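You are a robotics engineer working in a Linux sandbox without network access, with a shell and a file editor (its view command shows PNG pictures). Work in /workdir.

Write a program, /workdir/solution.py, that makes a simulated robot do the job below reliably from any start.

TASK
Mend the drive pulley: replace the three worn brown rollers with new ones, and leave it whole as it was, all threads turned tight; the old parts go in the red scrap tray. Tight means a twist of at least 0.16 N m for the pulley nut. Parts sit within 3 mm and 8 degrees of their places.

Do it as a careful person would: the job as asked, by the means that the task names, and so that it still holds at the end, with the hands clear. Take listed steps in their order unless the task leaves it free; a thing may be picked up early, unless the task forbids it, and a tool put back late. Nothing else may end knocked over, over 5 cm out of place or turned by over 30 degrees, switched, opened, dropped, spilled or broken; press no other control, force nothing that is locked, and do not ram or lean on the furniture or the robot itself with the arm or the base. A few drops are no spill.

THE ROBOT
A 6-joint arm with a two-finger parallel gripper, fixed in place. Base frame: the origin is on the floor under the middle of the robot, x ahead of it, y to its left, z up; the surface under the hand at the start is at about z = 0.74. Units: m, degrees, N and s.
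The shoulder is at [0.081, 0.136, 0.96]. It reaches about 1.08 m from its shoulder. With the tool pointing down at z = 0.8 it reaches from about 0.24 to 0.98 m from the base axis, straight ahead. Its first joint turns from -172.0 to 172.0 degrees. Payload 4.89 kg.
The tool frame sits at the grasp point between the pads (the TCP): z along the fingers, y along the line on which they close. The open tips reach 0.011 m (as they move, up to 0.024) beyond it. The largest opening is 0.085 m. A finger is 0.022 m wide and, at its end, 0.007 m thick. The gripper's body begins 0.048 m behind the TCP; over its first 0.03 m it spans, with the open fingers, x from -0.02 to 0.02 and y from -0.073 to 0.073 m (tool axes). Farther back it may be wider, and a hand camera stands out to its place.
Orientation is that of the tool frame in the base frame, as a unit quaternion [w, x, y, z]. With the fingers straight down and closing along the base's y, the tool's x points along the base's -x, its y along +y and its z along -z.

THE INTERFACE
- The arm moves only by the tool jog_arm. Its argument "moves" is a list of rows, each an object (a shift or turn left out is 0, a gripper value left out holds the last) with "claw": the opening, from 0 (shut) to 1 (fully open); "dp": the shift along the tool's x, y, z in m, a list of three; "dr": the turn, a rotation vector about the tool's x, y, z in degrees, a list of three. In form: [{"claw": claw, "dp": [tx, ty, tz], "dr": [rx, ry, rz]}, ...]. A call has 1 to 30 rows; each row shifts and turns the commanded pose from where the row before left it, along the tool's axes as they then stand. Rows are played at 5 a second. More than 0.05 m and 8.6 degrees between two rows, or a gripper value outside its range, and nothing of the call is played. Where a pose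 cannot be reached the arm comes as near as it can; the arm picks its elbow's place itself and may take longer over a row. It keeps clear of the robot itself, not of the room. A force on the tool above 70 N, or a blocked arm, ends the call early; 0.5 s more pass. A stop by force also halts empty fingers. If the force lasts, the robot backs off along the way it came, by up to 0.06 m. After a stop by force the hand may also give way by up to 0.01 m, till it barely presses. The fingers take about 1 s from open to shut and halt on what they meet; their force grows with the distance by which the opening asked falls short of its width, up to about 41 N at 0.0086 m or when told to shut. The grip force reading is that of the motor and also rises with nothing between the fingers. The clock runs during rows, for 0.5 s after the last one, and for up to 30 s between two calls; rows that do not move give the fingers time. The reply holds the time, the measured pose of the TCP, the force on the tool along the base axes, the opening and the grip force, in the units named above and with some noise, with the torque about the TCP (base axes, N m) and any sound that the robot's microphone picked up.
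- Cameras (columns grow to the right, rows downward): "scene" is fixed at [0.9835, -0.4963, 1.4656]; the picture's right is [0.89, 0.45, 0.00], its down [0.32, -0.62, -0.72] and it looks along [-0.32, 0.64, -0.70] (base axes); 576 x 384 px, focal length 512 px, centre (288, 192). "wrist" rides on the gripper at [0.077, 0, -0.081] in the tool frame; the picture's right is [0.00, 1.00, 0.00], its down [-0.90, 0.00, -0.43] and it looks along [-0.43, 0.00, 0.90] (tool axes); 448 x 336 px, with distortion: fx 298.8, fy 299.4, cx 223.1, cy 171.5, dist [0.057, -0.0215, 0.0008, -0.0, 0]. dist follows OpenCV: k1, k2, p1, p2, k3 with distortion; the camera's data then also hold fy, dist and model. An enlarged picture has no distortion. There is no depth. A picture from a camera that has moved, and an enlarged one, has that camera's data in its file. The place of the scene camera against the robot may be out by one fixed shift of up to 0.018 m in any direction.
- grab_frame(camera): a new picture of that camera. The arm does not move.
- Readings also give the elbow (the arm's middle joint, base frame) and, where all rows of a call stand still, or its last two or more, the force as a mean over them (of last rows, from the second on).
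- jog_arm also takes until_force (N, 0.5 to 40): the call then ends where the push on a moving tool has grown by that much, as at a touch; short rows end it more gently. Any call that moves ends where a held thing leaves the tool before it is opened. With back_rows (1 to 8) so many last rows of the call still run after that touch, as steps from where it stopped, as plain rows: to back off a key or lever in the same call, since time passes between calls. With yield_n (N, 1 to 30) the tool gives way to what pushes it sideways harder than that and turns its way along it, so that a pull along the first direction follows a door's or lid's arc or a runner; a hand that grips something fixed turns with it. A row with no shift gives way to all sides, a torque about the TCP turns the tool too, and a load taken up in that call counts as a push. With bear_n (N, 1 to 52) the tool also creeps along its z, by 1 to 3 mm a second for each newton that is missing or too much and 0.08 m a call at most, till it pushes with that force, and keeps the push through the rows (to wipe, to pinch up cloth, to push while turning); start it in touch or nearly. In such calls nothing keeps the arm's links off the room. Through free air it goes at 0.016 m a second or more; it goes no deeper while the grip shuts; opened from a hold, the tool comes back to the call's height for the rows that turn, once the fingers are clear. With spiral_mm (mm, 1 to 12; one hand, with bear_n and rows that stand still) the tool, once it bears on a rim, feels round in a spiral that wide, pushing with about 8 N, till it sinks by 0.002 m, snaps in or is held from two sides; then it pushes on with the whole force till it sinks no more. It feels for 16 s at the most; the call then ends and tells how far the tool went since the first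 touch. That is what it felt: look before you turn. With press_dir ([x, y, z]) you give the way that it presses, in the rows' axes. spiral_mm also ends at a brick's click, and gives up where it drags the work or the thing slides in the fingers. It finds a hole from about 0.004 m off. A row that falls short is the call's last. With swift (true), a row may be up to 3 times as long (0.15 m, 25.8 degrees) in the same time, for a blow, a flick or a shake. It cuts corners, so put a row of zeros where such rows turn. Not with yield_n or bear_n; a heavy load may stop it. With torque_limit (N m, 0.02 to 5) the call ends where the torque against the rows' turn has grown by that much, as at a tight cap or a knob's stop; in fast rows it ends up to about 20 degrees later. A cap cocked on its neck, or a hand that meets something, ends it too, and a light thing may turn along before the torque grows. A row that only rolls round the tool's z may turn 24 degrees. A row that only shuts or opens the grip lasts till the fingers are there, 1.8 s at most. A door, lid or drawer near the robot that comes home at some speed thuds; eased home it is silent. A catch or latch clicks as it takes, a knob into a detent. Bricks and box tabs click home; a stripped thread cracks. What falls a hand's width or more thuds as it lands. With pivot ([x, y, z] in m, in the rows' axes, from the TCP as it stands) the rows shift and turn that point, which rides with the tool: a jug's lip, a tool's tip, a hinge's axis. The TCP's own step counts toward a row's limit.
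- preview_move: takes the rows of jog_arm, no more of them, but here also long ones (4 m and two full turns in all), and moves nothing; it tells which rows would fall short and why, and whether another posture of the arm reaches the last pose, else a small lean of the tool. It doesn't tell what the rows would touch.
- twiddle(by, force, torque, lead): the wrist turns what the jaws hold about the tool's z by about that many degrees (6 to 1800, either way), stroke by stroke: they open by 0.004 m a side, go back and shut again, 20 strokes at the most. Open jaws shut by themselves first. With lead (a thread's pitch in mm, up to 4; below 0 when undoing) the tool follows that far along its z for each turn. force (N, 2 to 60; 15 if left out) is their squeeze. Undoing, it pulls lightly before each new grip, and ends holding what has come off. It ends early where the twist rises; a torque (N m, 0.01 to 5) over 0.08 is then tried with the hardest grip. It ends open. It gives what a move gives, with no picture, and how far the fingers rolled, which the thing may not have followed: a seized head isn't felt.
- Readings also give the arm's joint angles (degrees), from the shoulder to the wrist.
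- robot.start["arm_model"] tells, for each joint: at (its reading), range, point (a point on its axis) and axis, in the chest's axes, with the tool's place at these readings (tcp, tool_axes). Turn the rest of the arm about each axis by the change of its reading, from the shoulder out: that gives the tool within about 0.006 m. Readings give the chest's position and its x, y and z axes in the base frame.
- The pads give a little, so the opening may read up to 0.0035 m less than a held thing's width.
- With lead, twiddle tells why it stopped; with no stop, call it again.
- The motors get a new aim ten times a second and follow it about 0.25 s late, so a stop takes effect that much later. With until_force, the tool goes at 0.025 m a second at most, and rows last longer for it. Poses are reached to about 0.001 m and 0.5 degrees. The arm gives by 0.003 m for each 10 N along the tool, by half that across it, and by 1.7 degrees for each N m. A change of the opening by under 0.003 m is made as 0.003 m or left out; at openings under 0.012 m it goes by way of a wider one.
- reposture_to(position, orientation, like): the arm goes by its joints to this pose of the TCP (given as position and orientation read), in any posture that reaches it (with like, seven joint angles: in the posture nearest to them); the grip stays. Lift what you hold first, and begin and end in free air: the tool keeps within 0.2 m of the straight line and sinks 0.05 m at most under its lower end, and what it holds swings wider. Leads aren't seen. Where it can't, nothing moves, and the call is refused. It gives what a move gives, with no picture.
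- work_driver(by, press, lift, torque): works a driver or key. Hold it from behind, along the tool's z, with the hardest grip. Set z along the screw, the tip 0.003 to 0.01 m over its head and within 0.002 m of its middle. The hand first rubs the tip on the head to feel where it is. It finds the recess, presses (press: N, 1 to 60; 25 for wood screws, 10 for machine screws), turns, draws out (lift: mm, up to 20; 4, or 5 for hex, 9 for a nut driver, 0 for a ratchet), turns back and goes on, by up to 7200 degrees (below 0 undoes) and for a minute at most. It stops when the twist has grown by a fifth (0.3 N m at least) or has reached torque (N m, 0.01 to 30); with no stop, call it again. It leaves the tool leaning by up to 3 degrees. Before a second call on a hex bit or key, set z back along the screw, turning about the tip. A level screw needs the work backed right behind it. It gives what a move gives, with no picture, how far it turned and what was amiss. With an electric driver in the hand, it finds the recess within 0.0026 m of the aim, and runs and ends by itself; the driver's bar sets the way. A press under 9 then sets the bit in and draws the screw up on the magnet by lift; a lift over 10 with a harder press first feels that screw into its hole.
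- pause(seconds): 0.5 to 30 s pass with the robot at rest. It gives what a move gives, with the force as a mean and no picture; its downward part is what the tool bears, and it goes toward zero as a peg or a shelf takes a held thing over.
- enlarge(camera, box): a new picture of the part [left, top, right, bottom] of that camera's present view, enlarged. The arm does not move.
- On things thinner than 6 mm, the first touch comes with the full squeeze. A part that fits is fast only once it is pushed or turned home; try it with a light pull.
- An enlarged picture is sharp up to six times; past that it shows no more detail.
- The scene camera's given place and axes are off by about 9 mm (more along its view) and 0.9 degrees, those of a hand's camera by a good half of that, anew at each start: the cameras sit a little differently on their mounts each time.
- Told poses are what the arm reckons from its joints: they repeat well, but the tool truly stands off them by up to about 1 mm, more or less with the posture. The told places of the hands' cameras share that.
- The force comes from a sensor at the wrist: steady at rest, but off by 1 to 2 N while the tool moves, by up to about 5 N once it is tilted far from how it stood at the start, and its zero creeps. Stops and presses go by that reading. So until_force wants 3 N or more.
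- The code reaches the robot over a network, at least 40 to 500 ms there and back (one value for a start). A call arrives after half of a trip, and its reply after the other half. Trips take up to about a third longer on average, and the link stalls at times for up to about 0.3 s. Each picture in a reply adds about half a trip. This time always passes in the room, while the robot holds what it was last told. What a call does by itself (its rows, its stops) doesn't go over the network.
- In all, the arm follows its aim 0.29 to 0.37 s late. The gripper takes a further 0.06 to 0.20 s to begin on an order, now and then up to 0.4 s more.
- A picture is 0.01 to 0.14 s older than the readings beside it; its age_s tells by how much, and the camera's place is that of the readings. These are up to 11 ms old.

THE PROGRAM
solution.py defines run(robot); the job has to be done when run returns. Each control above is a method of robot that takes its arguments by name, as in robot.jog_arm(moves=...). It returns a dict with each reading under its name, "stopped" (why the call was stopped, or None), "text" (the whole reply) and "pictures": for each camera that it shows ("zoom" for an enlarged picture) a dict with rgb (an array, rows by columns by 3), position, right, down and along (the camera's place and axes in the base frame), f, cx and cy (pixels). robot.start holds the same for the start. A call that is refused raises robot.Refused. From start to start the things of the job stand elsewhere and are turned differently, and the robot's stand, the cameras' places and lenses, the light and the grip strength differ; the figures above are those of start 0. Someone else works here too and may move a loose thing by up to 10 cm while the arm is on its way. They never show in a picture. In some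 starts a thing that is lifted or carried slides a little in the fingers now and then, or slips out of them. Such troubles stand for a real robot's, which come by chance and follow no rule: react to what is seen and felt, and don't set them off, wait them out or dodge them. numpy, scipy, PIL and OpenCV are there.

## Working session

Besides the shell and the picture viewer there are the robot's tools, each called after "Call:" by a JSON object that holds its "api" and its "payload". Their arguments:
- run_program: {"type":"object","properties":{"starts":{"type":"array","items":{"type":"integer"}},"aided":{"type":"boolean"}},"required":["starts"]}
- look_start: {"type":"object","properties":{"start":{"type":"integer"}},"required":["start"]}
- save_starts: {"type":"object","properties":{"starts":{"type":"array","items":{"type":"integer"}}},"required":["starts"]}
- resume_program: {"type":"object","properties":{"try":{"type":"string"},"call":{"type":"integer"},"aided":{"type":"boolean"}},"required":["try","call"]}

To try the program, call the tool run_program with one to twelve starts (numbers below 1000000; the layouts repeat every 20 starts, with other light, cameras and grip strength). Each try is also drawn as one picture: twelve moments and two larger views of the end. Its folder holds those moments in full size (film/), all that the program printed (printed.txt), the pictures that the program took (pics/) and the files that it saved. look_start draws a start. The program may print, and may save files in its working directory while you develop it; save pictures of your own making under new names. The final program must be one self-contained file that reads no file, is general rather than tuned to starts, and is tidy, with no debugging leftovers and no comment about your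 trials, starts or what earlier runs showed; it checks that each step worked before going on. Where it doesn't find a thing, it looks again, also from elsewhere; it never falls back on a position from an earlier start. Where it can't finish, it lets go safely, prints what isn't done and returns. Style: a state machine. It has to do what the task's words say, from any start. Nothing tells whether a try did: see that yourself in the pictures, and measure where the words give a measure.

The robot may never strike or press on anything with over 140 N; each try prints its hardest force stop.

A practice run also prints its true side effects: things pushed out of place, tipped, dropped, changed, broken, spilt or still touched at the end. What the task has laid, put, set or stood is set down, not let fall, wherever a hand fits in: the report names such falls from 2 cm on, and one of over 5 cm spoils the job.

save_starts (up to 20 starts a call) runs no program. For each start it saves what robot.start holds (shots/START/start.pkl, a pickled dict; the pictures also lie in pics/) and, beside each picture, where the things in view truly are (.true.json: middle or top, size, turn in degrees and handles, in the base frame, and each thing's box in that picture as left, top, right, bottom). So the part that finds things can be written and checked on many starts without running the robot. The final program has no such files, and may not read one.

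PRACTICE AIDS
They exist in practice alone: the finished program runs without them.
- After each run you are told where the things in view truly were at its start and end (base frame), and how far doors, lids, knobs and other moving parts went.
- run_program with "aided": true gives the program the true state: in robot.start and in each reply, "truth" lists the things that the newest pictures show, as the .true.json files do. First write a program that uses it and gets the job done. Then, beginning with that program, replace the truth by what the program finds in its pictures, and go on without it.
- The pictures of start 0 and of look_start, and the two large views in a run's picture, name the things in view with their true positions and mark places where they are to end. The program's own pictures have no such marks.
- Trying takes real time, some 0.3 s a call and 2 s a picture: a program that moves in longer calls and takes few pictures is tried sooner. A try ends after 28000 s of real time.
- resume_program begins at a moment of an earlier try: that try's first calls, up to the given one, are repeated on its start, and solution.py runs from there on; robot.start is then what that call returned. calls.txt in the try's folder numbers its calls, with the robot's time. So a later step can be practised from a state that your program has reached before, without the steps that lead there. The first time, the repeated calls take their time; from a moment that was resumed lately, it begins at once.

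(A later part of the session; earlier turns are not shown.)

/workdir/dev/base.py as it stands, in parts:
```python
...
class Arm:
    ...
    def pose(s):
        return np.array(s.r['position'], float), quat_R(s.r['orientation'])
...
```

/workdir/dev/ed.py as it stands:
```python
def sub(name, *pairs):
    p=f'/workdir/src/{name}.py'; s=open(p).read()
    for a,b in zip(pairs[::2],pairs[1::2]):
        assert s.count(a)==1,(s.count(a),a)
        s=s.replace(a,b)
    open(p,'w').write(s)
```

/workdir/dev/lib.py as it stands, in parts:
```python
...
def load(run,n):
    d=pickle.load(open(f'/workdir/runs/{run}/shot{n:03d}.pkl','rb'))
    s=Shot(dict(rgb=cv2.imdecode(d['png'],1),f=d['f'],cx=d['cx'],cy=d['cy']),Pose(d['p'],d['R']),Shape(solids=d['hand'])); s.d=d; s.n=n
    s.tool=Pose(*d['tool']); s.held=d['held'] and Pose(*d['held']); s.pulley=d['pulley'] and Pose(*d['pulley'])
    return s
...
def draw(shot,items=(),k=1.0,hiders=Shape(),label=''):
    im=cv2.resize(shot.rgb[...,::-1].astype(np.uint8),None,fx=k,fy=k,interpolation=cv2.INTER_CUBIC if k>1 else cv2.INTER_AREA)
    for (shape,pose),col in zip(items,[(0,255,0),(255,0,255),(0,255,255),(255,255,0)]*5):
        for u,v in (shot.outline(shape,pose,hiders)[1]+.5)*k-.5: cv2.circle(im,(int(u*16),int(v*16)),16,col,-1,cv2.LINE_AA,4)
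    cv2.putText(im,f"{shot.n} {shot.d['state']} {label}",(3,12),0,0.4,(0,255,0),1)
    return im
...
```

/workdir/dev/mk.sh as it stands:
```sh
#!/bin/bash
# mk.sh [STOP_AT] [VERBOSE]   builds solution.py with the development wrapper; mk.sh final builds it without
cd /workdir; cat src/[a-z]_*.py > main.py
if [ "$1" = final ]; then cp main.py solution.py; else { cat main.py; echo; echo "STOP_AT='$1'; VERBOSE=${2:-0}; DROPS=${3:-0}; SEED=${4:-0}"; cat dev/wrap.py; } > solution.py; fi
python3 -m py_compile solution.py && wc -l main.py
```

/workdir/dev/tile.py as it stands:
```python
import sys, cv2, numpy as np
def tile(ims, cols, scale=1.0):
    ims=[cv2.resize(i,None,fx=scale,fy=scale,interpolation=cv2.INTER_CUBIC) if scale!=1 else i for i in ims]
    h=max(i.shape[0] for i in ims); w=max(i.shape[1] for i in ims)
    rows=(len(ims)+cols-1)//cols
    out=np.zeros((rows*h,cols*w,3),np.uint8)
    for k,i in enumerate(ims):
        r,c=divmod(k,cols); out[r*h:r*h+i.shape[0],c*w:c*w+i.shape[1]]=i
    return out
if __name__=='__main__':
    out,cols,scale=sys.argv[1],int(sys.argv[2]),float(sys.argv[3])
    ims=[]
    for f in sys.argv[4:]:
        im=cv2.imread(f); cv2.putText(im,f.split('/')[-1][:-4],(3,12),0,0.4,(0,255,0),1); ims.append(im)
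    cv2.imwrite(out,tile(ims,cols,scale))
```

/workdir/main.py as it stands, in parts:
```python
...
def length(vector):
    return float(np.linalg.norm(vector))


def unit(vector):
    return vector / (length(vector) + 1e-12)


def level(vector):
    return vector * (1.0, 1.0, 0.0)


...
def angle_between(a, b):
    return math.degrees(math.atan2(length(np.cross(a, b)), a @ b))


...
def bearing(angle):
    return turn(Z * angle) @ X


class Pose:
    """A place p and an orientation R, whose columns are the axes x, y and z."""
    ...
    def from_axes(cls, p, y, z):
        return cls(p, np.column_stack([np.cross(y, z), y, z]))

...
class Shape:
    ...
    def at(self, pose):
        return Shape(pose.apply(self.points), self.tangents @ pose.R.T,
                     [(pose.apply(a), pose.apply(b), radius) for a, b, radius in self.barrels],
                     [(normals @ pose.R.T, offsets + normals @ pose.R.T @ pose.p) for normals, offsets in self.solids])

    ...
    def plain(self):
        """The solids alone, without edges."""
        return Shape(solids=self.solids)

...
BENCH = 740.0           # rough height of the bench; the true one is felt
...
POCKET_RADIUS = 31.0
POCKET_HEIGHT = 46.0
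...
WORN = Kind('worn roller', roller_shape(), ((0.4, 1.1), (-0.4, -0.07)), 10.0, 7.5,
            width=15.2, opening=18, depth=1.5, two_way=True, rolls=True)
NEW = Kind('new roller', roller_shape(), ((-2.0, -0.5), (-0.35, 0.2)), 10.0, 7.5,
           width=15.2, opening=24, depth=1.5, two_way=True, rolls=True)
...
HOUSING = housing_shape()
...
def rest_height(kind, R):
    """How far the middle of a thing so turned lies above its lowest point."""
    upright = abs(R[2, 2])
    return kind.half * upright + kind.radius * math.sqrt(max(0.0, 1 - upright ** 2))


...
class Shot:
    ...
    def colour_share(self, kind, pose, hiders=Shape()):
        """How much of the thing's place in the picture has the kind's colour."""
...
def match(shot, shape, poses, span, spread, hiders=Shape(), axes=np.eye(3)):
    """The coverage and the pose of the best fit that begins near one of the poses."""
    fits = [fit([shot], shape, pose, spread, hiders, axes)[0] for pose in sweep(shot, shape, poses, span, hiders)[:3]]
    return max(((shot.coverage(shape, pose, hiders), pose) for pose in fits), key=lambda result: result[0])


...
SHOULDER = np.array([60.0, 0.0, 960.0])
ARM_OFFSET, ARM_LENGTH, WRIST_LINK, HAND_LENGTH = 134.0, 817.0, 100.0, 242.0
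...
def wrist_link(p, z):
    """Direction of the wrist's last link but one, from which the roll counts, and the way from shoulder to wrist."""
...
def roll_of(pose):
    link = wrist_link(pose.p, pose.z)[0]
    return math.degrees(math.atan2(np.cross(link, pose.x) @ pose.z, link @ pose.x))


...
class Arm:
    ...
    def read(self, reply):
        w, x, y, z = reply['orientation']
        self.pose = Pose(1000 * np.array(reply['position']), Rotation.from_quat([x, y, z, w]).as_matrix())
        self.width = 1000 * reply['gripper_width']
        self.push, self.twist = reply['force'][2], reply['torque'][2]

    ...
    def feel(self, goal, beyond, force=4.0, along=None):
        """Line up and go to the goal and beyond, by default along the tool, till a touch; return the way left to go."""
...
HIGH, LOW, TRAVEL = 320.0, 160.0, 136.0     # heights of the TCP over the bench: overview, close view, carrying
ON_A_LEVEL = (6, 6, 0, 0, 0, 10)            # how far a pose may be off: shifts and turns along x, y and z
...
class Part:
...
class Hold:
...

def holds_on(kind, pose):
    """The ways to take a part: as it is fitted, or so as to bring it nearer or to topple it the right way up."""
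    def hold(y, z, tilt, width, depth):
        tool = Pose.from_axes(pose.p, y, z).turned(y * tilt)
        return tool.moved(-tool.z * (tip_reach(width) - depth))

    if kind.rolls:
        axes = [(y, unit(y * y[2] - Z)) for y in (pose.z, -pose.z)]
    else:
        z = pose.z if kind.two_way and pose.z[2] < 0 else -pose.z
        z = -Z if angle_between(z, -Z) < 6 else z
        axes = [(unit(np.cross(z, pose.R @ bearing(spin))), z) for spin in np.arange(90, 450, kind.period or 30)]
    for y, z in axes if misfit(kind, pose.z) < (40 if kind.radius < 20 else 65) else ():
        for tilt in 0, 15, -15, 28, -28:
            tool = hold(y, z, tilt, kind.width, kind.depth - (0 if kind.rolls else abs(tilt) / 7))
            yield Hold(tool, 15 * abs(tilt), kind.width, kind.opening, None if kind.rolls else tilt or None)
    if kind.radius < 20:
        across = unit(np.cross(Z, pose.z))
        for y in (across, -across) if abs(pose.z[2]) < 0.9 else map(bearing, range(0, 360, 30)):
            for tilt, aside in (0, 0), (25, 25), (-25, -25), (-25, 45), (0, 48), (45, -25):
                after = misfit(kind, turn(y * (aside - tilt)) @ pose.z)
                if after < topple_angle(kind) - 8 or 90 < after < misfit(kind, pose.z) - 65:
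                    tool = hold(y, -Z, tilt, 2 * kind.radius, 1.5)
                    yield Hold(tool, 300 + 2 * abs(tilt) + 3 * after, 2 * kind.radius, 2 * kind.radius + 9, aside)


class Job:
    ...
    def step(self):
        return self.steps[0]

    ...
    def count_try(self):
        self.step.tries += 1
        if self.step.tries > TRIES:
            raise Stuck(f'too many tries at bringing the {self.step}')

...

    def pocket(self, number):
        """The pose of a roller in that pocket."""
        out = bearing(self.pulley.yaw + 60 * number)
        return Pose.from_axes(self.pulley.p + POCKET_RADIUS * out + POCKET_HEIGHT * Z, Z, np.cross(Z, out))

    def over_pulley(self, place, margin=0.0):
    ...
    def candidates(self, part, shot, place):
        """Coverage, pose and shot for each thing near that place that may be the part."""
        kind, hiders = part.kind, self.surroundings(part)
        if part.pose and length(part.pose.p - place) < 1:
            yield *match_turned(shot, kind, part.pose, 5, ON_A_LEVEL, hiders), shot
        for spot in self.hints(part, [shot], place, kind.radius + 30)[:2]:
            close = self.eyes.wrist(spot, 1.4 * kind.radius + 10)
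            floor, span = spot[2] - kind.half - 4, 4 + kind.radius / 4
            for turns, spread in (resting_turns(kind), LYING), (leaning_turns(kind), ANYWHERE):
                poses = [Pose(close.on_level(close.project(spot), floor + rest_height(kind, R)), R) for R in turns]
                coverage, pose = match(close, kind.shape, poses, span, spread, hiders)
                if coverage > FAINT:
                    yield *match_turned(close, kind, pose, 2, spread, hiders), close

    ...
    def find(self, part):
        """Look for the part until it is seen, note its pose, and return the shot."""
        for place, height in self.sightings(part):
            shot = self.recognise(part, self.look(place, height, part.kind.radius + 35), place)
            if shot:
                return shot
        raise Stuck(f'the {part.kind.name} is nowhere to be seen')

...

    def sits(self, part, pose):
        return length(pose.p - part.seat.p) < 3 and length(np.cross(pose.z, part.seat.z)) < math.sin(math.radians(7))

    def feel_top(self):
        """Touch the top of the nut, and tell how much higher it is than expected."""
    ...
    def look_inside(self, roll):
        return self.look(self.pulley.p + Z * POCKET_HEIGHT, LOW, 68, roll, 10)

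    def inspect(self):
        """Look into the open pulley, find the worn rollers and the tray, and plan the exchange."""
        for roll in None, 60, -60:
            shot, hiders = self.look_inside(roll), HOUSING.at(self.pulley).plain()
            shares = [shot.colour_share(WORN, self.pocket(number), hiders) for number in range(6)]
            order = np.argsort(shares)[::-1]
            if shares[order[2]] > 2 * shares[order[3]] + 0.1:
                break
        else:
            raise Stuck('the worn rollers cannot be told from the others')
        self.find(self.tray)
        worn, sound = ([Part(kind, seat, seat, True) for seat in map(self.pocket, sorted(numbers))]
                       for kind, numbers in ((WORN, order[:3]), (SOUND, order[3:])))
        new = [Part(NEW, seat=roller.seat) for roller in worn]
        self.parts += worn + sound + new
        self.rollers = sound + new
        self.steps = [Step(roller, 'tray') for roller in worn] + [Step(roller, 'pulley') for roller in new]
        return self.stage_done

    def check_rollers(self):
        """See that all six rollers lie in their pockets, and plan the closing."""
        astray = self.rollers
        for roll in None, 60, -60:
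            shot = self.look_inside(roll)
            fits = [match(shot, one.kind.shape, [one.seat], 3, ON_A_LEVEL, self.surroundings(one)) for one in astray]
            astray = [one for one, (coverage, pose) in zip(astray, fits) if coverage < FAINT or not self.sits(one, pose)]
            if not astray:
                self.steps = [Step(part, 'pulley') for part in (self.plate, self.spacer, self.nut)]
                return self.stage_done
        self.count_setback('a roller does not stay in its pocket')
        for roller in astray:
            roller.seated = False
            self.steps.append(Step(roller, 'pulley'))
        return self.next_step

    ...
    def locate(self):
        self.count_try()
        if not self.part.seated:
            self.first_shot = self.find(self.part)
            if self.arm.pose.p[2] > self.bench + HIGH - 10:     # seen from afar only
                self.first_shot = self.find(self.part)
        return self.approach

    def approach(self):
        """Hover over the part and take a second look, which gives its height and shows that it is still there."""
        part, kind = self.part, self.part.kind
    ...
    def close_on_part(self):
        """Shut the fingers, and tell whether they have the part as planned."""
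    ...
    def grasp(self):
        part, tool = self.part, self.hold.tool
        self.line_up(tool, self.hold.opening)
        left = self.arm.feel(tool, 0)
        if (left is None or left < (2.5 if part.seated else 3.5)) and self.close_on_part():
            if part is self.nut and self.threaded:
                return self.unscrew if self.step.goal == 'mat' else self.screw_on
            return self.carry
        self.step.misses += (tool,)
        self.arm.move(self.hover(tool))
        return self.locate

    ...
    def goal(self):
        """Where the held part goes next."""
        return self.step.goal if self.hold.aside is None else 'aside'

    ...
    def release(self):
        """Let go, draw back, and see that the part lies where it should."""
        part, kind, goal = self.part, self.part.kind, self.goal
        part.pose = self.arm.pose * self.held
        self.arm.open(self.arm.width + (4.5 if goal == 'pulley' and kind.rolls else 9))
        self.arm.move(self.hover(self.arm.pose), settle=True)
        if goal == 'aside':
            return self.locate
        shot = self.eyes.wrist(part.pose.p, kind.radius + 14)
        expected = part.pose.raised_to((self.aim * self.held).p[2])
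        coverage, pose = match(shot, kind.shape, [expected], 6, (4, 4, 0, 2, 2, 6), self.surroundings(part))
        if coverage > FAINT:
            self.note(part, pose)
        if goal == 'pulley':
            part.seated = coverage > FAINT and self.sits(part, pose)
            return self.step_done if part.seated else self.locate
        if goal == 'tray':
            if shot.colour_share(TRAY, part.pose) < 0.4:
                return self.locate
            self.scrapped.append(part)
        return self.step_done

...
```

```bash
cd /workdir/dev; python3 - <<'E'
from ed import sub
sub('d_robot', '''    """Whether the arm gets there, neither stretched out nor folded up, and with its wrist well over the bench."""
    way = wrist_link(pose.p, pose.z)[1]
    return 0.25 < length(way) / ARM_LENGTH < 0.985 and SHOULDER[2] + way[2] > BENCH + 165
''', '''    """Whether the arm gets there, neither stretched out nor folded up, clear of the bench and of the robot's body."""
    way = wrist_link(pose.p, pose.z)[1]
    clear = SHOULDER[2] + way[2] > BENCH + 165 and angle_between(level(way), X) < SWING_LIMIT
    return clear and 0.25 < length(way) / ARM_LENGTH < 0.985
''', "ROLL_LIMIT = 166.0\n", "ROLL_LIMIT, SWING_LIMIT = 166.0, 110.0     # of the last joint and of the first\n",
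"        self.push, self.twist = reply['force'][2], reply['torque'][2]\n", "        self.push, self.twist = reply['force'][2], reply['torque'][2]\n        self.joints = reply['joint angles']\n",
"""        if not whole or length(self.pose.p - goals[-1].p) > 10:
            raise Bumped
""", """        if whole and length(self.pose.p - goals[-1].p) > 10 and min(self.pose.p[2], goals[-1].p[2]) > BENCH + 280:
            self.swing_to(goals[-1])
        if not whole or length(self.pose.p - goals[-1].p) > 10:
            raise Bumped

    def swing_to(self, goal):
        \"\"\"Go there by the joints, for where the robot's own body bars the straight way.\"\"\"
        x, y, z, w = Rotation.from_matrix(goal.R).as_quat()
        with suppress(self.robot.Refused):
            self.read(self.robot.reposture_to(position=(goal.p / 1000).tolist(), orientation=[w, x, y, z],
                                              like=[*self.joints[:6], roll_of(goal)]))
""")
E
cd ..; awk '/c196 AFTER_SLIP/{p=1} p' runs/021_start15/log.txt | grep -v "^      c" | cut -c1-150 | head -50; grep -B3 "c196 AFTER_SLIP" runs/021_start15/log.txt | cut -c1-200
```

```text
354s c196 AFTER_SLIP new roller to the pulley w 0.0 z 856.2 roll 45 F 0.4 T -0.01
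354s c196 LOCATE new roller to the pulley w 0.0 z 856.2 roll 45 F 0.4 T -0.01
    s198 new roller cov 0.66 at[775.5 139.0 785.8] d[2.4 -1.1 -0.0] yaw -70.8 axis[0.71 0.70 -0.00] err[10.5 20.0 -2.2] yaw -10 tilt 69
    s199 new roller cov 0.71 at[759.9 121.6 795.8] d[-3.2 1.1 2.5] yaw 164.8 axis[-0.96 0.26 0.00] err[-5.1 2.6 7.8] yaw -10 tilt 69
    s199 new roller cov 0.71 at[759.8 121.6 795.6] d[0.1 0.1 -0.2] yaw 164.8 axis[-0.96 0.26 0.00] err[-5.2 2.6 7.6] yaw -10 tilt 69
    s199 new roller cov 0.75 at[764.6 119.9 790.6] d[1.5 -0.6 -2.7] yaw 120.2 axis[-0.38 0.86 0.33] err[-0.4 0.9 2.6] yaw -10 tilt 69
    s199 new roller cov 0.92 at[764.4 119.2 787.0] d[-0.2 -0.9 -3.6] yaw 120.2 axis[-0.35 0.88 0.32] err[-0.6 0.2 -1.0] yaw -10 tilt 69
356s c199 APPROACH new roller to the pulley w 85.1 z 876.0 roll 45 F 0.4 T -0.01
    s201 new roller cov 1.00 at[765.5 121.2 784.7] d[1.1 2.0 -2.3] yaw 118.9 axis[-0.33 0.89 0.33] err[0.5 2.2 -3.3] yaw -10 tilt 69
    joint at[764.4 119.3 787.5] yaw 120.2 axis[-0.34 0.88 0.32] err[-0.6 0.3 -0.5] yaw -10 tilt 69 cov[0.92 0.88]
361s c201 GRASP new roller to the pulley w 24.3 z 857.2 roll -32 F 1.2 T 0.03
    feel left 7.9 off[1.0 -2.4 7.4] F 1.6
367s c204 LOCATE new roller to the pulley w 24.3 z 857.0 roll -31 F -0.4 T 0.01
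    s206 new roller cov 0.83 at[764.2 119.8 787.5] d[0.0 0.1 -0.0] yaw 119.9 axis[-0.34 0.88 0.32] err[-0.8 0.8 -0.5] yaw -10 tilt 69
369s c206 APPROACH new roller to the pulley w 84.8 z 876.5 roll -31 F 1.0 T -0.01
    s208 new roller cov 1.00 at[765.5 121.3 784.9] d[1.2 1.6 -2.6] yaw 119.4 axis[-0.34 0.87 0.35] err[0.5 2.3 -3.1] yaw -10 tilt 69
    joint at[764.4 119.7 787.2] yaw 119.9 axis[-0.33 0.89 0.32] err[-0.6 0.7 -0.8] yaw -10 tilt 69 cov[0.83 0.97]
372s c208 GRASP new roller to the pulley w 23.7 z 857.2 roll -31 F 0.8 T 0.02
    feel left 8.5 off[0.9 -2.3 8.2] F 2.2
378s c211 LOCATE new roller to the pulley w 23.7 z 857.0 roll -30 F 0.4 T 0.0
    s213 new roller cov 0.81 at[764.3 119.7 787.2] d[0.2 0.1 -0.0] yaw 120.2 axis[-0.34 0.88 0.32] err[-0.7 0.7 -0.8] yaw -10 tilt 69
380s c213 APPROACH new roller to the pulley w 85.1 z 876.2 roll -31 F 1.0 T -0.01
    s215 new roller cov 0.88 at[764.1 120.0 787.1] d[-0.2 0.4 -0.1] yaw 119.5 axis[-0.34 0.87 0.35] err[-0.9 1.0 -0.9] yaw -10 tilt 69
    joint at[764.1 120.0 787.3] yaw 119.4 axis[-0.34 0.87 0.35] err[-0.9 1.0 -0.7] yaw -10 tilt 69 cov[0.72 0.91]
383s c215 GRASP new roller to the pulley w 23.7 z 855.5 roll -31 F 1.0 T 0.01
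    feel left 7.3 off[2.7 -3.6 6.1] F -1.0
389s c218 LOCATE new roller to the pulley w 23.7 z 856.3 roll -32 F 1.1 T 0.04
    s220 new roller cov 0.72 at[764.1 119.8 787.3] d[0.1 0.3 -0.0] yaw 119.6 axis[-0.34 0.87 0.35] err[-0.9 0.8 -0.7] yaw -10 tilt 69
    s221 new roller cov 0.79 at[764.3 116.7 796.2] d[0.8 0.0 2.9] yaw 108.1 axis[-0.31 0.95 0.01] err[-0.7 -2.3 8.2] yaw -10 tilt 69
    s221 new roller cov 0.75 at[764.3 116.8 795.7] d[0.2 -0.2 -0.5] yaw 108.3 axis[-0.32 0.95 0.02] err[-0.7 -2.2 7.7] yaw -10 tilt 69
    s221 new roller cov 0.73 at[763.3 119.2 793.0] d[-0.2 2.5 -0.3] yaw 120.0 axis[-0.47 0.82 0.34] err[-1.7 0.2 5.0] yaw -10 tilt 69
    s221 new roller cov 0.68 at[763.4 119.3 792.2] d[0.2 0.2 -0.8] yaw 120.0 axis[-0.46 0.82 0.33] err[-1.6 0.3 4.2] yaw -10 tilt 69
391s c221 APPROACH new roller to the pulley w 85.1 z 876.2 roll -32 F 0.7 T -0.02
    s223 new roller cov 1.00 at[763.8 119.3 789.0] d[-0.3 -0.4 1.7] yaw 119.9 axis[-0.35 0.86 0.38] err[-1.2 0.3 1.0] yaw -10 tilt 69
    joint at[764.1 119.9 787.9] yaw 119.2 axis[-0.35 0.86 0.38] err[-0.9 0.9 -0.1] yaw -10 tilt 69 cov[0.72 0.97]
396s c223 GRASP new roller to the pulley w 23.7 z 856.8 roll -32 F 0.5 T 0.02
    feel left 8.7 off[1.5 -3.3 7.9] F 2.1
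401s c226 LOCATE new roller to the pulley w 23.7 z 856.5 roll -34 F 0.2 T 0.0
    s228 new roller cov 0.73 at[764.3 119.6 787.9] d[0.2 -0.4 -0.0] yaw 120.6 axis[-0.37 0.85 0.38] err[-0.7 0.6 -0.1] yaw -10 tilt 69
    s229 new roller cov 0.73 at[764.8 117.1 795.1] d[1.3 0.4 1.8] yaw 108.9 axis[-0.34 0.94 0.00] err[-0.2 -1.9 7.1] yaw -10 tilt 69
    s229 new roller cov 0.74 at[764.8 117.1 794.9] d[0.1 -0.1 -0.2] yaw 109.7 axis[-0.34 0.94 0.01] err[-0.2 -1.9 6.9] yaw -10 tilt 69
    s229 new roller cov 0.69 at[763.8 119.8 791.7] d[0.3 3.2 -1.7] yaw 120.0 axis[-0.46 0.81 0.36] err[-1.2 0.8 3.7] yaw -10 tilt 69
    s229 new roller cov 0.64 at[763.8 120.0 791.0] d[0.3 0.3 -0.6] yaw 120.0 axis[-0.45 0.81 0.38] err[-1.2 1.0 3.0] yaw -10 tilt 69
403s c229 APPROACH new roller to the pulley w 85.1 z 875.9 roll -34 F 0.4 T -0.01
    s231 new roller cov 0.95 at[763.6 119.3 788.8] d[-0.7 -0.2 0.9] yaw 119.8 axis[-0.36 0.84 0.40] err[-1.4 0.3 0.8] yaw -10 tilt 69
    joint at[764.0 119.9 788.3] yaw 120.0 axis[-0.37 0.83 0.41] err[-1.0 0.9 0.3] yaw -10 tilt 69 cov[0.61 0.97]
408s c231 GRASP new roller to the pulley w 23.7 z 854.4 roll -34 F 0.8 T -0.02
    feel left 9.1 off[1.4 -3.1 8.5] F 1.1
416s c235 LOCATE new roller to the pulley w 23.7 z 855.1 roll -37 F 0.4 T 0.01
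    s238 new roller cov 0.68 at[764.1 119.6 788.3] d[-0.2 -0.1 -0.0] yaw 117.9 axis[-0.34 0.84 0.41] err[-0.9 0.6 0.3] yaw -10 tilt 69
      c193 t348.6 jog5 p[648.2 243.9 877.4] j7 -45.6 F[0.0 -0.1 -0.1] Tz -0.03 w 15.2 
      c195 t353.4 jog12 p[774.9 137.2 856.2] j7 45.3 F[-0.1 0.5 0.4] Tz 0.0 w 0.0 SIMULATED drop at row 8 of 12
      c196 t354.5 jog1 p[774.9 137.1 856.2] j7 45.3 F[-0.1 0.5 0.4] Tz -0.01 w 0.0 
354s c196 AFTER_SLIP new roller to the pulley w 0.0 z 856.2 roll 45 F 0.4 T -0.01
```

```bash
cd /workdir; awk '/c258 AFTER_SLIP/{p=1} p' runs/021_start17/log.txt | grep -v "^      c" | grep -v "cov 0.[0-5]" | cut -c1-140 | head -70; grep -B3 "c258 AFTER_SLIP" runs/021_start17/log.txt | cut -c1-200
```

```text
454s c258 AFTER_SLIP new roller to the pulley w 0.0 z 875.3 roll 37 F 0.2 T -0.01
454s c258 LOCATE new roller to the pulley w 0.0 z 875.3 roll 37 F 0.2 T -0.01
    s261 new roller cov 0.85 at[718.9 -503.7 797.2] d[-3.4 1.3 3.9] yaw 119.9 axis[-0.50 0.87 0.00] err[-3.1 1.3 11.2] yaw 30 tilt 90
    s261 new roller cov 0.88 at[718.9 -503.6 799.1] d[-0.1 0.2 1.9] yaw 120.0 axis[-0.50 0.86 0.00] err[-3.1 1.4 13.1] yaw 30 tilt 90
456s c261 APPROACH new roller to the pulley w 85.1 z 875.7 roll 38 F 0.2 T 0.01
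    s263 new roller cov 0.95 at[714.6 -509.3 801.6] d[-4.2 -5.8 2.5] yaw -59.9 axis[-0.50 0.86 -0.05] err[-7.4 -4.3 15.6] yaw 30 tilt 90
    joint at[719.6 -505.7 789.9] yaw -60.1 axis[-0.49 0.87 -0.07] err[-2.4 -0.7 3.9] yaw 30 tilt 90 cov[0.96 0.86]
460s c263 GRASP new roller to the pulley w 24.4 z 860.3 roll -77 F 0.4 T 0.02
    feel left 6.1 off[-0.1 -0.1 6.1] F 0.9
467s c267 LOCATE new roller to the pulley w 24.4 z 860.3 roll -76 F -0.3 T 0.0
    s269 new roller cov 0.94 at[722.0 -506.0 789.9] d[-0.5 0.1 -0.0] yaw -59.5 axis[-0.50 0.86 -0.07] err[-0.0 -1.0 3.9] yaw 30 tilt 90
    s270 new roller cov 0.93 at[721.9 -506.4 797.5] d[1.5 -0.4 4.2] yaw -59.9 axis[-0.50 0.86 -0.01] err[-0.1 -1.4 11.5] yaw 30 tilt 90
    s270 new roller cov 0.93 at[721.9 -506.4 797.9] d[-0.0 -0.0 0.4] yaw -59.9 axis[-0.50 0.86 -0.01] err[-0.1 -1.4 11.9] yaw 30 tilt 90
469s c270 APPROACH new roller to the pulley w 85.1 z 875.4 roll -76 F 0.3 T -0.01
    s272 new roller cov 0.86 at[725.9 -503.5 798.7] d[4.0 2.9 0.8] yaw -59.9 axis[-0.50 0.87 -0.03] err[3.9 1.5 12.7] yaw 30 tilt 90
    joint at[721.6 -506.5 807.5] yaw -59.9 axis[-0.50 0.86 -0.01] err[-0.4 -1.5 21.5] yaw 30 tilt 90 cov[0.88 0.52]
472s c272 LOCATE new roller to the pulley w 23.8 z 860.2 roll -77 F 0.2 T 0.01
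    s274 new roller cov 0.89 at[720.3 -507.2 797.9] d[0.0 -0.1 0.0] yaw -59.8 axis[-0.50 0.86 -0.01] err[-1.7 -2.2 11.9] yaw 30 tilt 90
475s c274 APPROACH new roller to the pulley w 85.1 z 875.8 roll -77 F 0.4 T 0.02
    s276 new roller cov 0.96 at[716.2 -508.2 797.6] d[-4.1 -1.0 -0.3] yaw -60.2 axis[-0.50 0.87 -0.02] err[-5.8 -3.2 11.6] yaw 30 tilt 90
    joint at[720.1 -506.8 790.0] yaw -60.1 axis[-0.49 0.87 -0.08] err[-1.9 -1.8 4.0] yaw 30 tilt 90 cov[0.90 0.95]
477s c276 GRASP new roller to the pulley w 23.8 z 860.0 roll -77 F 0.4 T 0.01
    feel left 3.6 off[-0.5 -0.8 3.6] F 1.2
485s c280 LOCATE new roller to the pulley w 23.8 z 859.5 roll -76 F -0.3 T 0.01
    s282 new roller cov 0.91 at[722.0 -506.0 790.0] d[-0.4 -0.3 -0.0] yaw -59.6 axis[-0.50 0.86 -0.08] err[-0.0 -1.0 4.0] yaw 30 tilt 90
    s283 new roller cov 0.92 at[722.0 -506.3 797.7] d[1.5 -0.4 4.4] yaw -59.9 axis[-0.50 0.86 -0.01] err[-0.0 -1.3 11.7] yaw 30 tilt 90
    s283 new roller cov 0.90 at[721.9 -506.3 798.3] d[-0.0 -0.0 0.5] yaw -59.8 axis[-0.50 0.86 -0.01] err[-0.1 -1.3 12.3] yaw 30 tilt 90
487s c283 APPROACH new roller to the pulley w 85.1 z 875.7 roll -76 F -0.2 T -0.01
    s285 new roller cov 0.98 at[726.9 -501.9 796.4] d[5.0 4.4 -1.9] yaw -61.9 axis[-0.47 0.88 -0.00] err[4.9 3.1 10.4] yaw 30 tilt 90
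    joint at[721.6 -506.5 807.7] yaw -59.3 axis[-0.50 0.86 -0.00] err[-0.4 -1.5 21.7] yaw 30 tilt 90 cov[0.89 0.52]
490s c285 LOCATE new roller to the pulley w 24.1 z 860.7 roll -77 F -0.1 T 0.01
    s287 new roller cov 0.93 at[720.5 -507.0 798.3] d[0.2 0.0 0.0] yaw -59.8 axis[-0.50 0.86 -0.01] err[-1.5 -2.0 12.3] yaw 30 tilt 90
493s c287 APPROACH new roller to the pulley w 85.1 z 875.1 roll -77 F 0.1 T 0.0
    s289 new roller cov 0.77 at[715.6 -507.8 798.1] d[-4.9 -0.8 -0.2] yaw -59.8 axis[-0.50 0.86 -0.02] err[-6.4 -2.8 12.1] yaw 30 tilt 90
    joint at[719.8 -506.0 789.6] yaw -60.3 axis[-0.48 0.88 -0.06] err[-2.2 -1.0 3.6] yaw 30 tilt 90 cov[0.87 0.94]
496s c289 GRASP new roller to the pulley w 24.4 z 860.0 roll -77 F 0.4 T 0.0
    feel left 15.3 off[3.2 3.5 14.5] F 1.7
503s c293 LOCATE new roller to the pulley w 24.4 z 858.1 roll -69 F -0.2 T -0.04
    s295 new roller cov 0.80 at[722.2 -506.5 789.6] d[0.1 -0.8 -0.0] yaw -58.7 axis[-0.50 0.86 -0.06] err[0.2 -1.5 3.6] yaw 30 tilt 90
    s296 new roller cov 0.99 at[721.8 -506.4 797.1] d[-0.4 -0.4 3.8] yaw -59.9 axis[-0.50 0.86 -0.02] err[-0.2 -1.4 11.1] yaw 30 tilt 90
    s296 new roller cov 0.97 at[721.8 -506.4 797.2] d[-0.1 -0.1 0.1] yaw -59.8 axis[-0.50 0.86 -0.02] err[-0.2 -1.4 11.2] yaw 30 tilt 90
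505s c296 APPROACH new roller to the pulley w 84.8 z 875.7 roll -69 F 0.0 T 0.0
    s298 new roller cov 0.94 at[716.4 -508.1 797.5] d[-5.4 -1.7 0.2] yaw -60.4 axis[-0.49 0.87 -0.03] err[-5.6 -3.1 11.5] yaw 30 tilt 90
    joint at[722.0 -506.0 786.8] yaw -59.8 axis[-0.51 0.86 -0.11] err[0.0 -1.0 0.8] yaw 30 tilt 90 cov[0.90 0.90]
508s c298 GRASP new roller to the pulley w 23.8 z 859.8 roll -77 F 0.6 T 0.02
    feel left 5.6 off[-0.9 0.6 5.5] F 1.1
516s c302 LOCATE new roller to the pulley w 23.8 z 859.7 roll -77 F -0.3 T 0.0
    s304 new roller cov 0.90 at[722.1 -506.3 786.8] d[0.1 -0.2 0.0] yaw -60.1 axis[-0.50 0.86 -0.11] err[0.1 -1.3 0.8] yaw 30 tilt 90
    s305 new roller cov 0.96 at[722.0 -506.7 796.8] d[1.6 -0.8 3.5] yaw -60.0 axis[-0.50 0.87 -0.00] err[0.0 -1.7 10.8] yaw 30 tilt 90
    s305 new roller cov 0.96 at[722.0 -506.7 797.6] d[-0.1 -0.1 0.8] yaw -60.0 axis[-0.50 0.87 -0.00] err[0.0 -1.7 11.6] yaw 30 tilt 90
518s c305 APPROACH new roller to the pulley w 85.1 z 875.6 roll -77 F -0.1 T 0.01
    s307 new roller cov 0.95 at[727.0 -502.9 796.6] d[5.0 3.9 -1.0] yaw -59.9 axis[-0.50 0.87 -0.03] err[5.0 2.1 10.6] yaw 30 tilt 90
    joint at[721.8 -506.8 807.3] yaw -61.1 axis[-0.50 0.86 -0.00] err[-0.2 -1.8 21.3] yaw 30 tilt 90 cov[0.88 0.83]
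521s c307 GRASP new roller to the pulley w 23.8 z 859.9 roll -77 F 0.5 T 0.02
    feel left None off[-0.3 -0.1 0.4] F 0.8
529s c312 LOCATE new roller to the pulley w 24.1 z 860.2 roll -77 F 0.0 T -0.01
    s314 new roller cov 0.97 at[719.8 -507.7 807.3] d[-0.4 -0.2 -0.0] yaw -61.0 axis[-0.50 0.86 -0.00] err[-2.2 -2.7 21.3] yaw 30 tilt 90
531s c314 APPROACH new roller to the pulley w 85.1 z 875.8 roll -77 F 0.0 T -0.01
    s316 new roller cov 0.90 at[720.0 -505.9 808.4] d[0.2 1.8 1.2] yaw -59.6 axis[-0.51 0.86 -0.02] err[-2.0 -0.9 22.4] yaw 30 tilt 90
    joint at[719.0 -506.5 810.3] yaw -59.8 axis[-0.51 0.86 -0.02] err[-3.0 -1.5 24.3] yaw 30 tilt 90 cov[0.79 0.93]
534s c316 GRASP new roller to the pulley w 24.1 z 860.0 roll -78 F -0.1 T 0.02
    feel left None off[0.6 -0.2 0.7] F 0.7
542s c321 LOCATE new roller to the pulley w 24.1 z 863.1 roll -78 F 0.1 T 0.01
    s323 new roller cov 0.89 at[719.7 -507.5 810.3] d[-0.8 -0.2 -0.0] yaw -59.9 axis[-0.51 0.86 -0.02] err[-2.3 -2.5 24.3] yaw 30 tilt 90
544s c323 APPROACH new roller to the pulley w 84.8 z 875.4 roll -77 F -0.1 T 0.01
    s325 new roller cov 0.86 at[709.2 -512.2 813.1] d[-10.4 -4.6 2.8] yaw -60.2 axis[-0.50 0.87 -0.04] err[-12.8 -7.2 27.1] yaw 30 tilt 90
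    joint at[719.6 -507.1 794.6] yaw -59.7 axis[-0.50 0.86 -0.05] err[-2.4 -2.1 8.6] yaw 30 tilt 90 cov[0.78 0.88]
547s c325 GRASP new roller to the pulley w 24.4 z 863.7 roll -77 F 0.4 T 0.0
    feel left None off[-0.0 -0.0 0.0] F 0.5
553s c328 CARRY new roller to the pulley w 15.2 z 817.4 roll -77 F 0.7 T 0.01
      c255 t448.5 jog5 p[764.2 -357.6 877.6] j7 30.6 F[0.1 -0.6 -0.8] Tz -0.02 w 15.2 
      c257 t452.8 jog14 p[710.1 -508.6 875.3] j7 37.4 F[0.4 -0.5 0.1] Tz -0.01 w 0.0 SIMULATED drop at row 6 of 14
      c258 t453.8 jog1 p[710.1 -508.6 875.3] j7 37.4 F[0.5 -0.4 0.2] Tz -0.01 w 0.0 
454s c258 AFTER_SLIP new roller to the pulley w 0.0 z 875.3 roll 37 F 0.2 T -0.01
```

```bash
cd /workdir/dev; cat > t_y.py <<'E'
from lib import *
run='021_start17'; ims=[]
T=Pose.from_axes(np.array([722,-505,786.]),Z,np.array([-0.5,0.866,0]))
for n,p in ((261,(718.9,-503.6,799.1)),(270,(721.9,-506.4,797.9)),(272,(725.9,-503.5,798.7))):
    s=load(run,n); P=Pose(p,T.R); ims.append(draw(s,[(NEW.shape,P),(NEW.shape,T)],1.3,HOUSING.at(s.pulley).plain()))
run='021_start15'
T=Pose.from_axes(np.array([764.4,119.3,787.5]),unit(np.cross([-0.34,0.88,0.32],Z)),unit(np.array([-0.34,0.88,0.32])))
for n in (198,201,208):
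    s=load(run,n); ims.append(draw(s,[(NEW.shape,T)],1.3,HOUSING.at(s.pulley).plain()))
cv2.imwrite('/tmp/t.png',tile(ims,3,1))
E
python3 t_y.py
```

```text
(no output)
```

View /tmp/t.png

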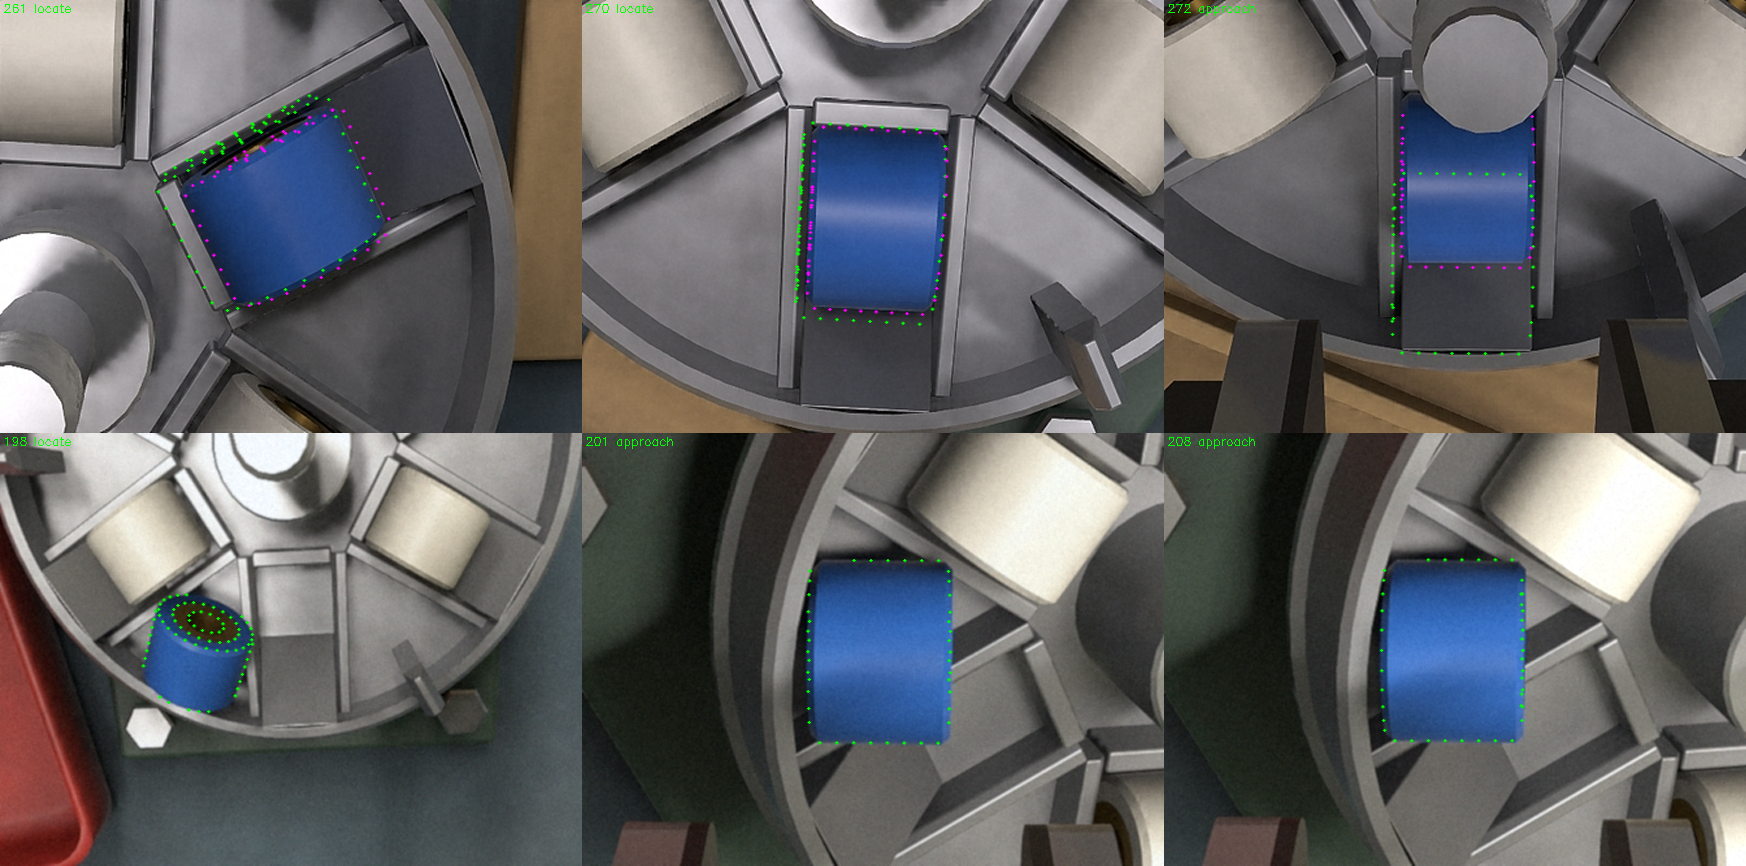

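```bash
cd /workdir/dev; python3 - <<'E'
from ed import sub
sub('e_job', '''    def pocket(self, number):
        """The pose of a roller in that pocket."""
        out = bearing(self.pulley.yaw + 60 * number)
        return Pose.from_axes(self.pulley.p + POCKET_RADIUS * out + POCKET_HEIGHT * Z, Z, np.cross(Z, out))
''', '''    def pockets(self):
        """The poses of rollers in the six pockets."""
        return [Pose.from_axes(self.pulley.p + POCKET_RADIUS * out + POCKET_HEIGHT * Z, Z, np.cross(Z, out))
                for out in map(bearing, self.pulley.yaw + np.arange(0, 360, 60))]
''',
"""        if part.pose and length(part.pose.p - place) < 1:
""", """        for pocket in self.pockets() if kind.rolls else ():
            if length(level(pocket.p - place)) < 25:
                yield *match(shot, kind.shape, [pocket], 2, ON_A_LEVEL, hiders), shot
        if part.pose and length(part.pose.p - place) < 1:
""",
"""    def sits(self, part, pose):
        return length(pose.p - part.seat.p) < 3 and length(np.cross(pose.z, part.seat.z)) < math.sin(math.radians(7))

""", "",
"""def holds_on(kind, pose):
""", """def sits(pose, seat):
    return length(pose.p - seat.p) < 3 and length(np.cross(pose.z, seat.z)) < math.sin(math.radians(7))


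def holds_on(kind, pose):
""",
"shot.colour_share(WORN, self.pocket(number), hiders) for number in range(6)]", "shot.colour_share(WORN, pocket, hiders) for pocket in pockets]",
"""        for roll in None, 60, -60:
            shot, hiders = self.look_inside(roll), HOUSING.at(self.pulley).plain()
""", """        pockets, hiders = self.pockets(), HOUSING.at(self.pulley).plain()
        for roll in None, 60, -60:
            shot = self.look_inside(roll)
""",
"[Part(kind, seat, seat, True) for seat in map(self.pocket, sorted(numbers))]", "[Part(kind, pockets[i], pockets[i], True) for i in sorted(numbers)]",
"not self.sits(one, pose)]", "not sits(pose, one.seat)]",
"self.sits(part, pose)", "sits(pose, part.seat)",
"""        self.count_try()
        if not self.part.seated:
            self.first_shot = self.find(self.part)
            if self.arm.pose.p[2] > self.bench + HIGH - 10:     # seen from afar only
                self.first_shot = self.find(self.part)
        return self.approach
""", """        self.count_try()
        part = self.part
        if not part.seated:
            self.first_shot = self.find(part)
            if self.arm.pose.p[2] > self.bench + HIGH - 10:     # seen from afar only
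                self.first_shot = self.find(part)
            part.seated = part.kind.rolls and any(sits(part.pose, pocket) for pocket in self.pockets())
        return self.approach
""",
"""        left = self.arm.feel(tool, 0)
        if (left is None or left < (2.5 if part.seated else 3.5)) and self.close_on_part():
            if part is self.nut and self.threaded:
                return self.unscrew if self.step.goal == 'mat' else self.screw_on
            return self.carry
""", """        left = self.arm.feel(tool, 0) or 0.0
        deep = left < (2.5 if part.seated else 3.5)
        shallow = not deep and not part.seated and self.step.misses and left < rest_height(part.kind, part.pose.R)
        if (deep or shallow) and self.close_on_part():
            if part is self.nut and self.threaded:
                return self.unscrew if self.step.goal == 'mat' else self.screw_on
            return self.set_aside if shallow and self.hold.aside is None else self.carry
""")
E
cd ..; dev/mk.sh none 1 0.06 2
```

```text
1525 main.py
```

Call:
{"api": "run_program", "payload": {"starts": [18,17,1,38], "aided": true}}

```text
start 18: the program ran to its end; ended at 565 s after 319 calls; force stops 0; side effects: none; picture: runs/025_start18/film.png
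truly, at the start (base frame, m): new blue roller middle [0.295, -0.629, 0.756], turned 125.0 degrees; new blue roller middle [0.259, -0.655, 0.756], turned 125.0 degrees; new blue roller middle [0.223, -0.68, 0.756], turned 125.0 degrees; white roller middle [0.146, -0.767, 0.786], turned 45.0 degrees; ramp plate middle [0.123, -0.788, 0.804], turned -135.0 degrees; spacer ring middle [0.124, -0.788, 0.817], turned -135.0 degrees; pulley nut middle [0.124, -0.788, 0.829], turned -135.0 degrees; worn brown roller middle [0.116, -0.759, 0.786], turned 105.0 degrees; red scrap tray top [0.034, -0.919, 0.744], turned -120.0 degrees
truly, at the end (base frame, m): new blue roller middle [0.116, -0.759, 0.786], turned 104.0 degrees; white roller middle [0.146, -0.767, 0.786], turned 45.0 degrees; ramp plate middle [0.123, -0.788, 0.804], turned -135.0 degrees; spacer ring middle [0.124, -0.788, 0.817], turned -121.0 degrees; pulley nut middle [0.124, -0.788, 0.829], turned 27.0 degrees; worn brown roller middle [0.018, -0.91, 0.754], turned -90.0 degrees; worn brown roller middle [0.034, -0.881, 0.754], turned -90.0 degrees; worn brown roller middle [0.066, -0.899, 0.754], turned 60.0 degrees; red scrap tray top [0.034, -0.919, 0.744], turned -120.0 degrees; red scrap tray middle [0.034, -0.919, 0.754], turned -120.0 degrees; roller board middle [0.311, -0.728, 0.745], turned -145.0 degrees
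183s c101 AFTER_SLIP ramp plate to the mat w 0.0 z 877.8 roll 5 F -0.2 T -0.02
Done: the worn rollers are in the tray, the new ones are in, and the pulley nut is tight.
END t 565.2 bench 740.12 calls 319

start 17: the program ran to its end; ended at 733 s after 412 calls; force stops 0; side effects: vr worn0 was dropped, not set down; picture: runs/025_start17/film.png
truly, at the start (base frame, m): new blue roller middle [0.781, -0.417, 0.756], turned -176.0 degrees; new blue roller middle [0.785, -0.461, 0.756], turned -176.0 degrees; new blue roller middle [0.788, -0.505, 0.756], turned -176.0 degrees; white roller middle [0.722, -0.536, 0.786], turned -30.0 degrees; white roller middle [0.668, -0.536, 0.786], turned -150.0 degrees; ramp plate middle [0.695, -0.52, 0.804], turned -90.0 degrees; spacer ring middle [0.695, -0.52, 0.817], turned -90.0 degrees; pulley nut middle [0.695, -0.52, 0.829], turned -90.0 degrees; worn brown roller middle [0.695, -0.551, 0.786], turned -90.0 degrees; red scrap tray top [0.764, -0.68, 0.744], turned -105.0 degrees; brass thumb nut middle [0.778, -0.097, 0.764], turned -90.0 degrees; brass thumb nut middle [0.778, -0.147, 0.764], turned -90.0 degrees; brass thumb nut middle [0.828, -0.097, 0.764], turned -90.0 degrees; brass thumb nut middle [0.778, -0.197, 0.764], turned -90.0 degrees; pressure gauge middle [0.871, -0.13, 0.77], turned -90.0 degrees; nut board middle [0.823, -0.146, 0.748], turned -90.0 degrees
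truly, at the end (base frame, m): new blue roller middle [0.695, -0.551, 0.786], turned -89.0 degrees; white roller middle [0.722, -0.536, 0.786], turned -30.0 degrees; white roller middle [0.668, -0.536, 0.786], turned -150.0 degrees; ramp plate middle [0.694, -0.521, 0.804], turned -90.0 degrees; spacer ring middle [0.695, -0.52, 0.817], turned -91.0 degrees; pulley nut middle [0.695, -0.52, 0.829], turned 69.0 degrees; worn brown roller middle [0.772, -0.738, 0.754], turned 124.0 degrees; worn brown roller middle [0.772, -0.636, 0.754], turned -128.0 degrees; worn brown roller middle [0.734, -0.656, 0.754], turned 149.0 degrees; red scrap tray top [0.766, -0.685, 0.744], turned -104.0 degrees; red scrap tray middle [0.766, -0.685, 0.754], turned -104.0 degrees; roller board middle [0.874, -0.455, 0.745], turned -86.0 degrees
226s c120 AFTER_SLIP worn roller to the tray w 0.0 z 891.0 roll 10 F -0.1 T 0.02
349s c193 AFTER_SLIP worn roller to the tray w 0.0 z 906.0 roll -143 F 0.5 T 0.13
478s c274 AFTER_SLIP new roller to the pulley w 0.0 z 838.0 roll -45 F 0.0 T -0.01
Done: the worn rollers are in the tray, the new ones are in, and the pulley nut is tight.
END t 732.8 bench 739.82 calls 412

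start 1: the program ran to its end; ended at 687 s after 424 calls; force stops 0; side effects: none; picture: runs/025_start1/film.png
truly, at the start (base frame, m): new blue roller middle [0.752, -0.333, 0.756], turned 180.0 degrees; new blue roller middle [0.751, -0.377, 0.756], turned 180.0 degrees; new blue roller middle [0.751, -0.421, 0.756], turned 180.0 degrees; ramp plate middle [0.645, -0.52, 0.804], turned -90.0 degrees; spacer ring middle [0.645, -0.52, 0.817], turned -90.0 degrees; pulley nut middle [0.645, -0.52, 0.829], turned -90.0 degrees; red scrap tray top [0.738, -0.659, 0.744], turned -90.0 degrees; brass thumb nut middle [0.728, -0.147, 0.764], turned -90.0 degrees; brass thumb nut middle [0.728, -0.197, 0.764], turned -90.0 degrees; brass thumb nut middle [0.728, -0.097, 0.764], turned -90.0 degrees; brass thumb nut middle [0.778, -0.097, 0.764], turned -90.0 degrees; nut board middle [0.773, -0.146, 0.748], turned -90.0 degrees; pressure gauge middle [0.821, -0.13, 0.77], turned -90.0 degrees; yellow air inlet middle [0.821, -0.19, 0.766], turned -90.0 degrees
truly, at the end (base frame, m): ramp plate middle [0.646, -0.52, 0.804], turned 30.0 degrees; spacer ring middle [0.645, -0.519, 0.817], turned -90.0 degrees; pulley nut middle [0.645, -0.52, 0.829], turned 71.0 degrees; worn brown roller middle [0.769, -0.632, 0.754], turned -30.0 degrees; worn brown roller middle [0.727, -0.628, 0.754], turned -60.0 degrees; worn brown roller middle [0.705, -0.677, 0.751], turned 124.0 degrees; red scrap tray top [0.747, -0.662, 0.744], turned -90.0 degrees; red scrap tray middle [0.747, -0.662, 0.754], turned -90.0 degrees; roller board middle [0.841, -0.377, 0.745], turned -90.0 degrees; drive pulley leaflet middle [1.092, -0.523, 0.873], turned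 -94.0 degrees
209s c120 AFTER_SLIP worn roller to the tray w 0.0 z 852.3 roll 8 F 0.3 T 0.01
253s c150 AFTER_SLIP worn roller to the tray w 0.0 z 876.3 roll 7 F 0.6 T 0.02
503s c320 SET_ASIDE ramp plate to the pulley w 27.9 z 841.6 roll 8 F -1.7 T -0.01
508s c324 AFTER_SLIP ramp plate to the pulley w 0.0 z 877.5 roll -1 F 0.2 T 0.0
Done: the worn rollers are in the tray, the new ones are in, and the pulley nut is tight.
END t 687.2 bench 739.92 calls 424

start 38: the program ran to its end; ended at 331 s after 207 calls; force stops 0; side effects: vr worn2 was dropped, not set down; picture: runs/025_start38/film.png
truly, at the start (base frame, m): new blue roller middle [0.295, -0.629, 0.756], turned 125.0 degrees; new blue roller middle [0.259, -0.655, 0.756], turned 125.0 degrees; new blue roller middle [0.223, -0.68, 0.756], turned 125.0 degrees; ramp plate middle [0.123, -0.788, 0.804], turned -135.0 degrees; spacer ring middle [0.124, -0.788, 0.817], turned -135.0 degrees; pulley nut middle [0.124, -0.788, 0.829], turned -135.0 degrees; red scrap tray top [0.034, -0.919, 0.744], turned -120.0 degrees
truly, at the end (base frame, m): new blue roller middle [0.295, -0.629, 0.756], turned 125.0 degrees; new blue roller middle [0.259, -0.655, 0.756], turned 125.0 degrees; new blue roller middle [0.223, -0.68, 0.756], turned 125.0 degrees; white roller middle [0.132, -0.819, 0.786], turned -75.0 degrees; white roller middle [0.146, -0.766, 0.786], turned 45.0 degrees; white roller middle [0.094, -0.78, 0.786], turned 165.0 degrees; ramp plate middle [0.253, -0.888, 0.747], turned -120.0 degrees; spacer ring middle [0.157, -0.669, 0.746], turned -120.0 degrees; pulley nut middle [0.004, -0.812, 0.746], turned -61.0 degrees; worn brown roller middle [0.062, -0.904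, 0.754], turned -120.0 degrees; worn brown roller middle [-0.006, -0.933, 0.754], turned 40.0 degrees; worn brown roller middle [0.185, -0.703, 0.75], turned -91.0 degrees; red scrap tray top [0.034, -0.919, 0.744], turned -120.0 degrees; red scrap tray middle [0.034, -0.919, 0.754], turned -120.0 degrees; roller board middle [0.311, -0.728, 0.745], turned -145.0 degrees; brass thumb nut middle [0.411, -0.619, 0.764], turned -135.0 degrees
229s c132 AFTER_SLIP worn roller to the tray w 0.0 z 910.8 roll -20 F 0.3 T -0.02
Not finished: too many tries at bringing the worn roller to the tray.
END t 330.6 bench 740.02 calls 207
```

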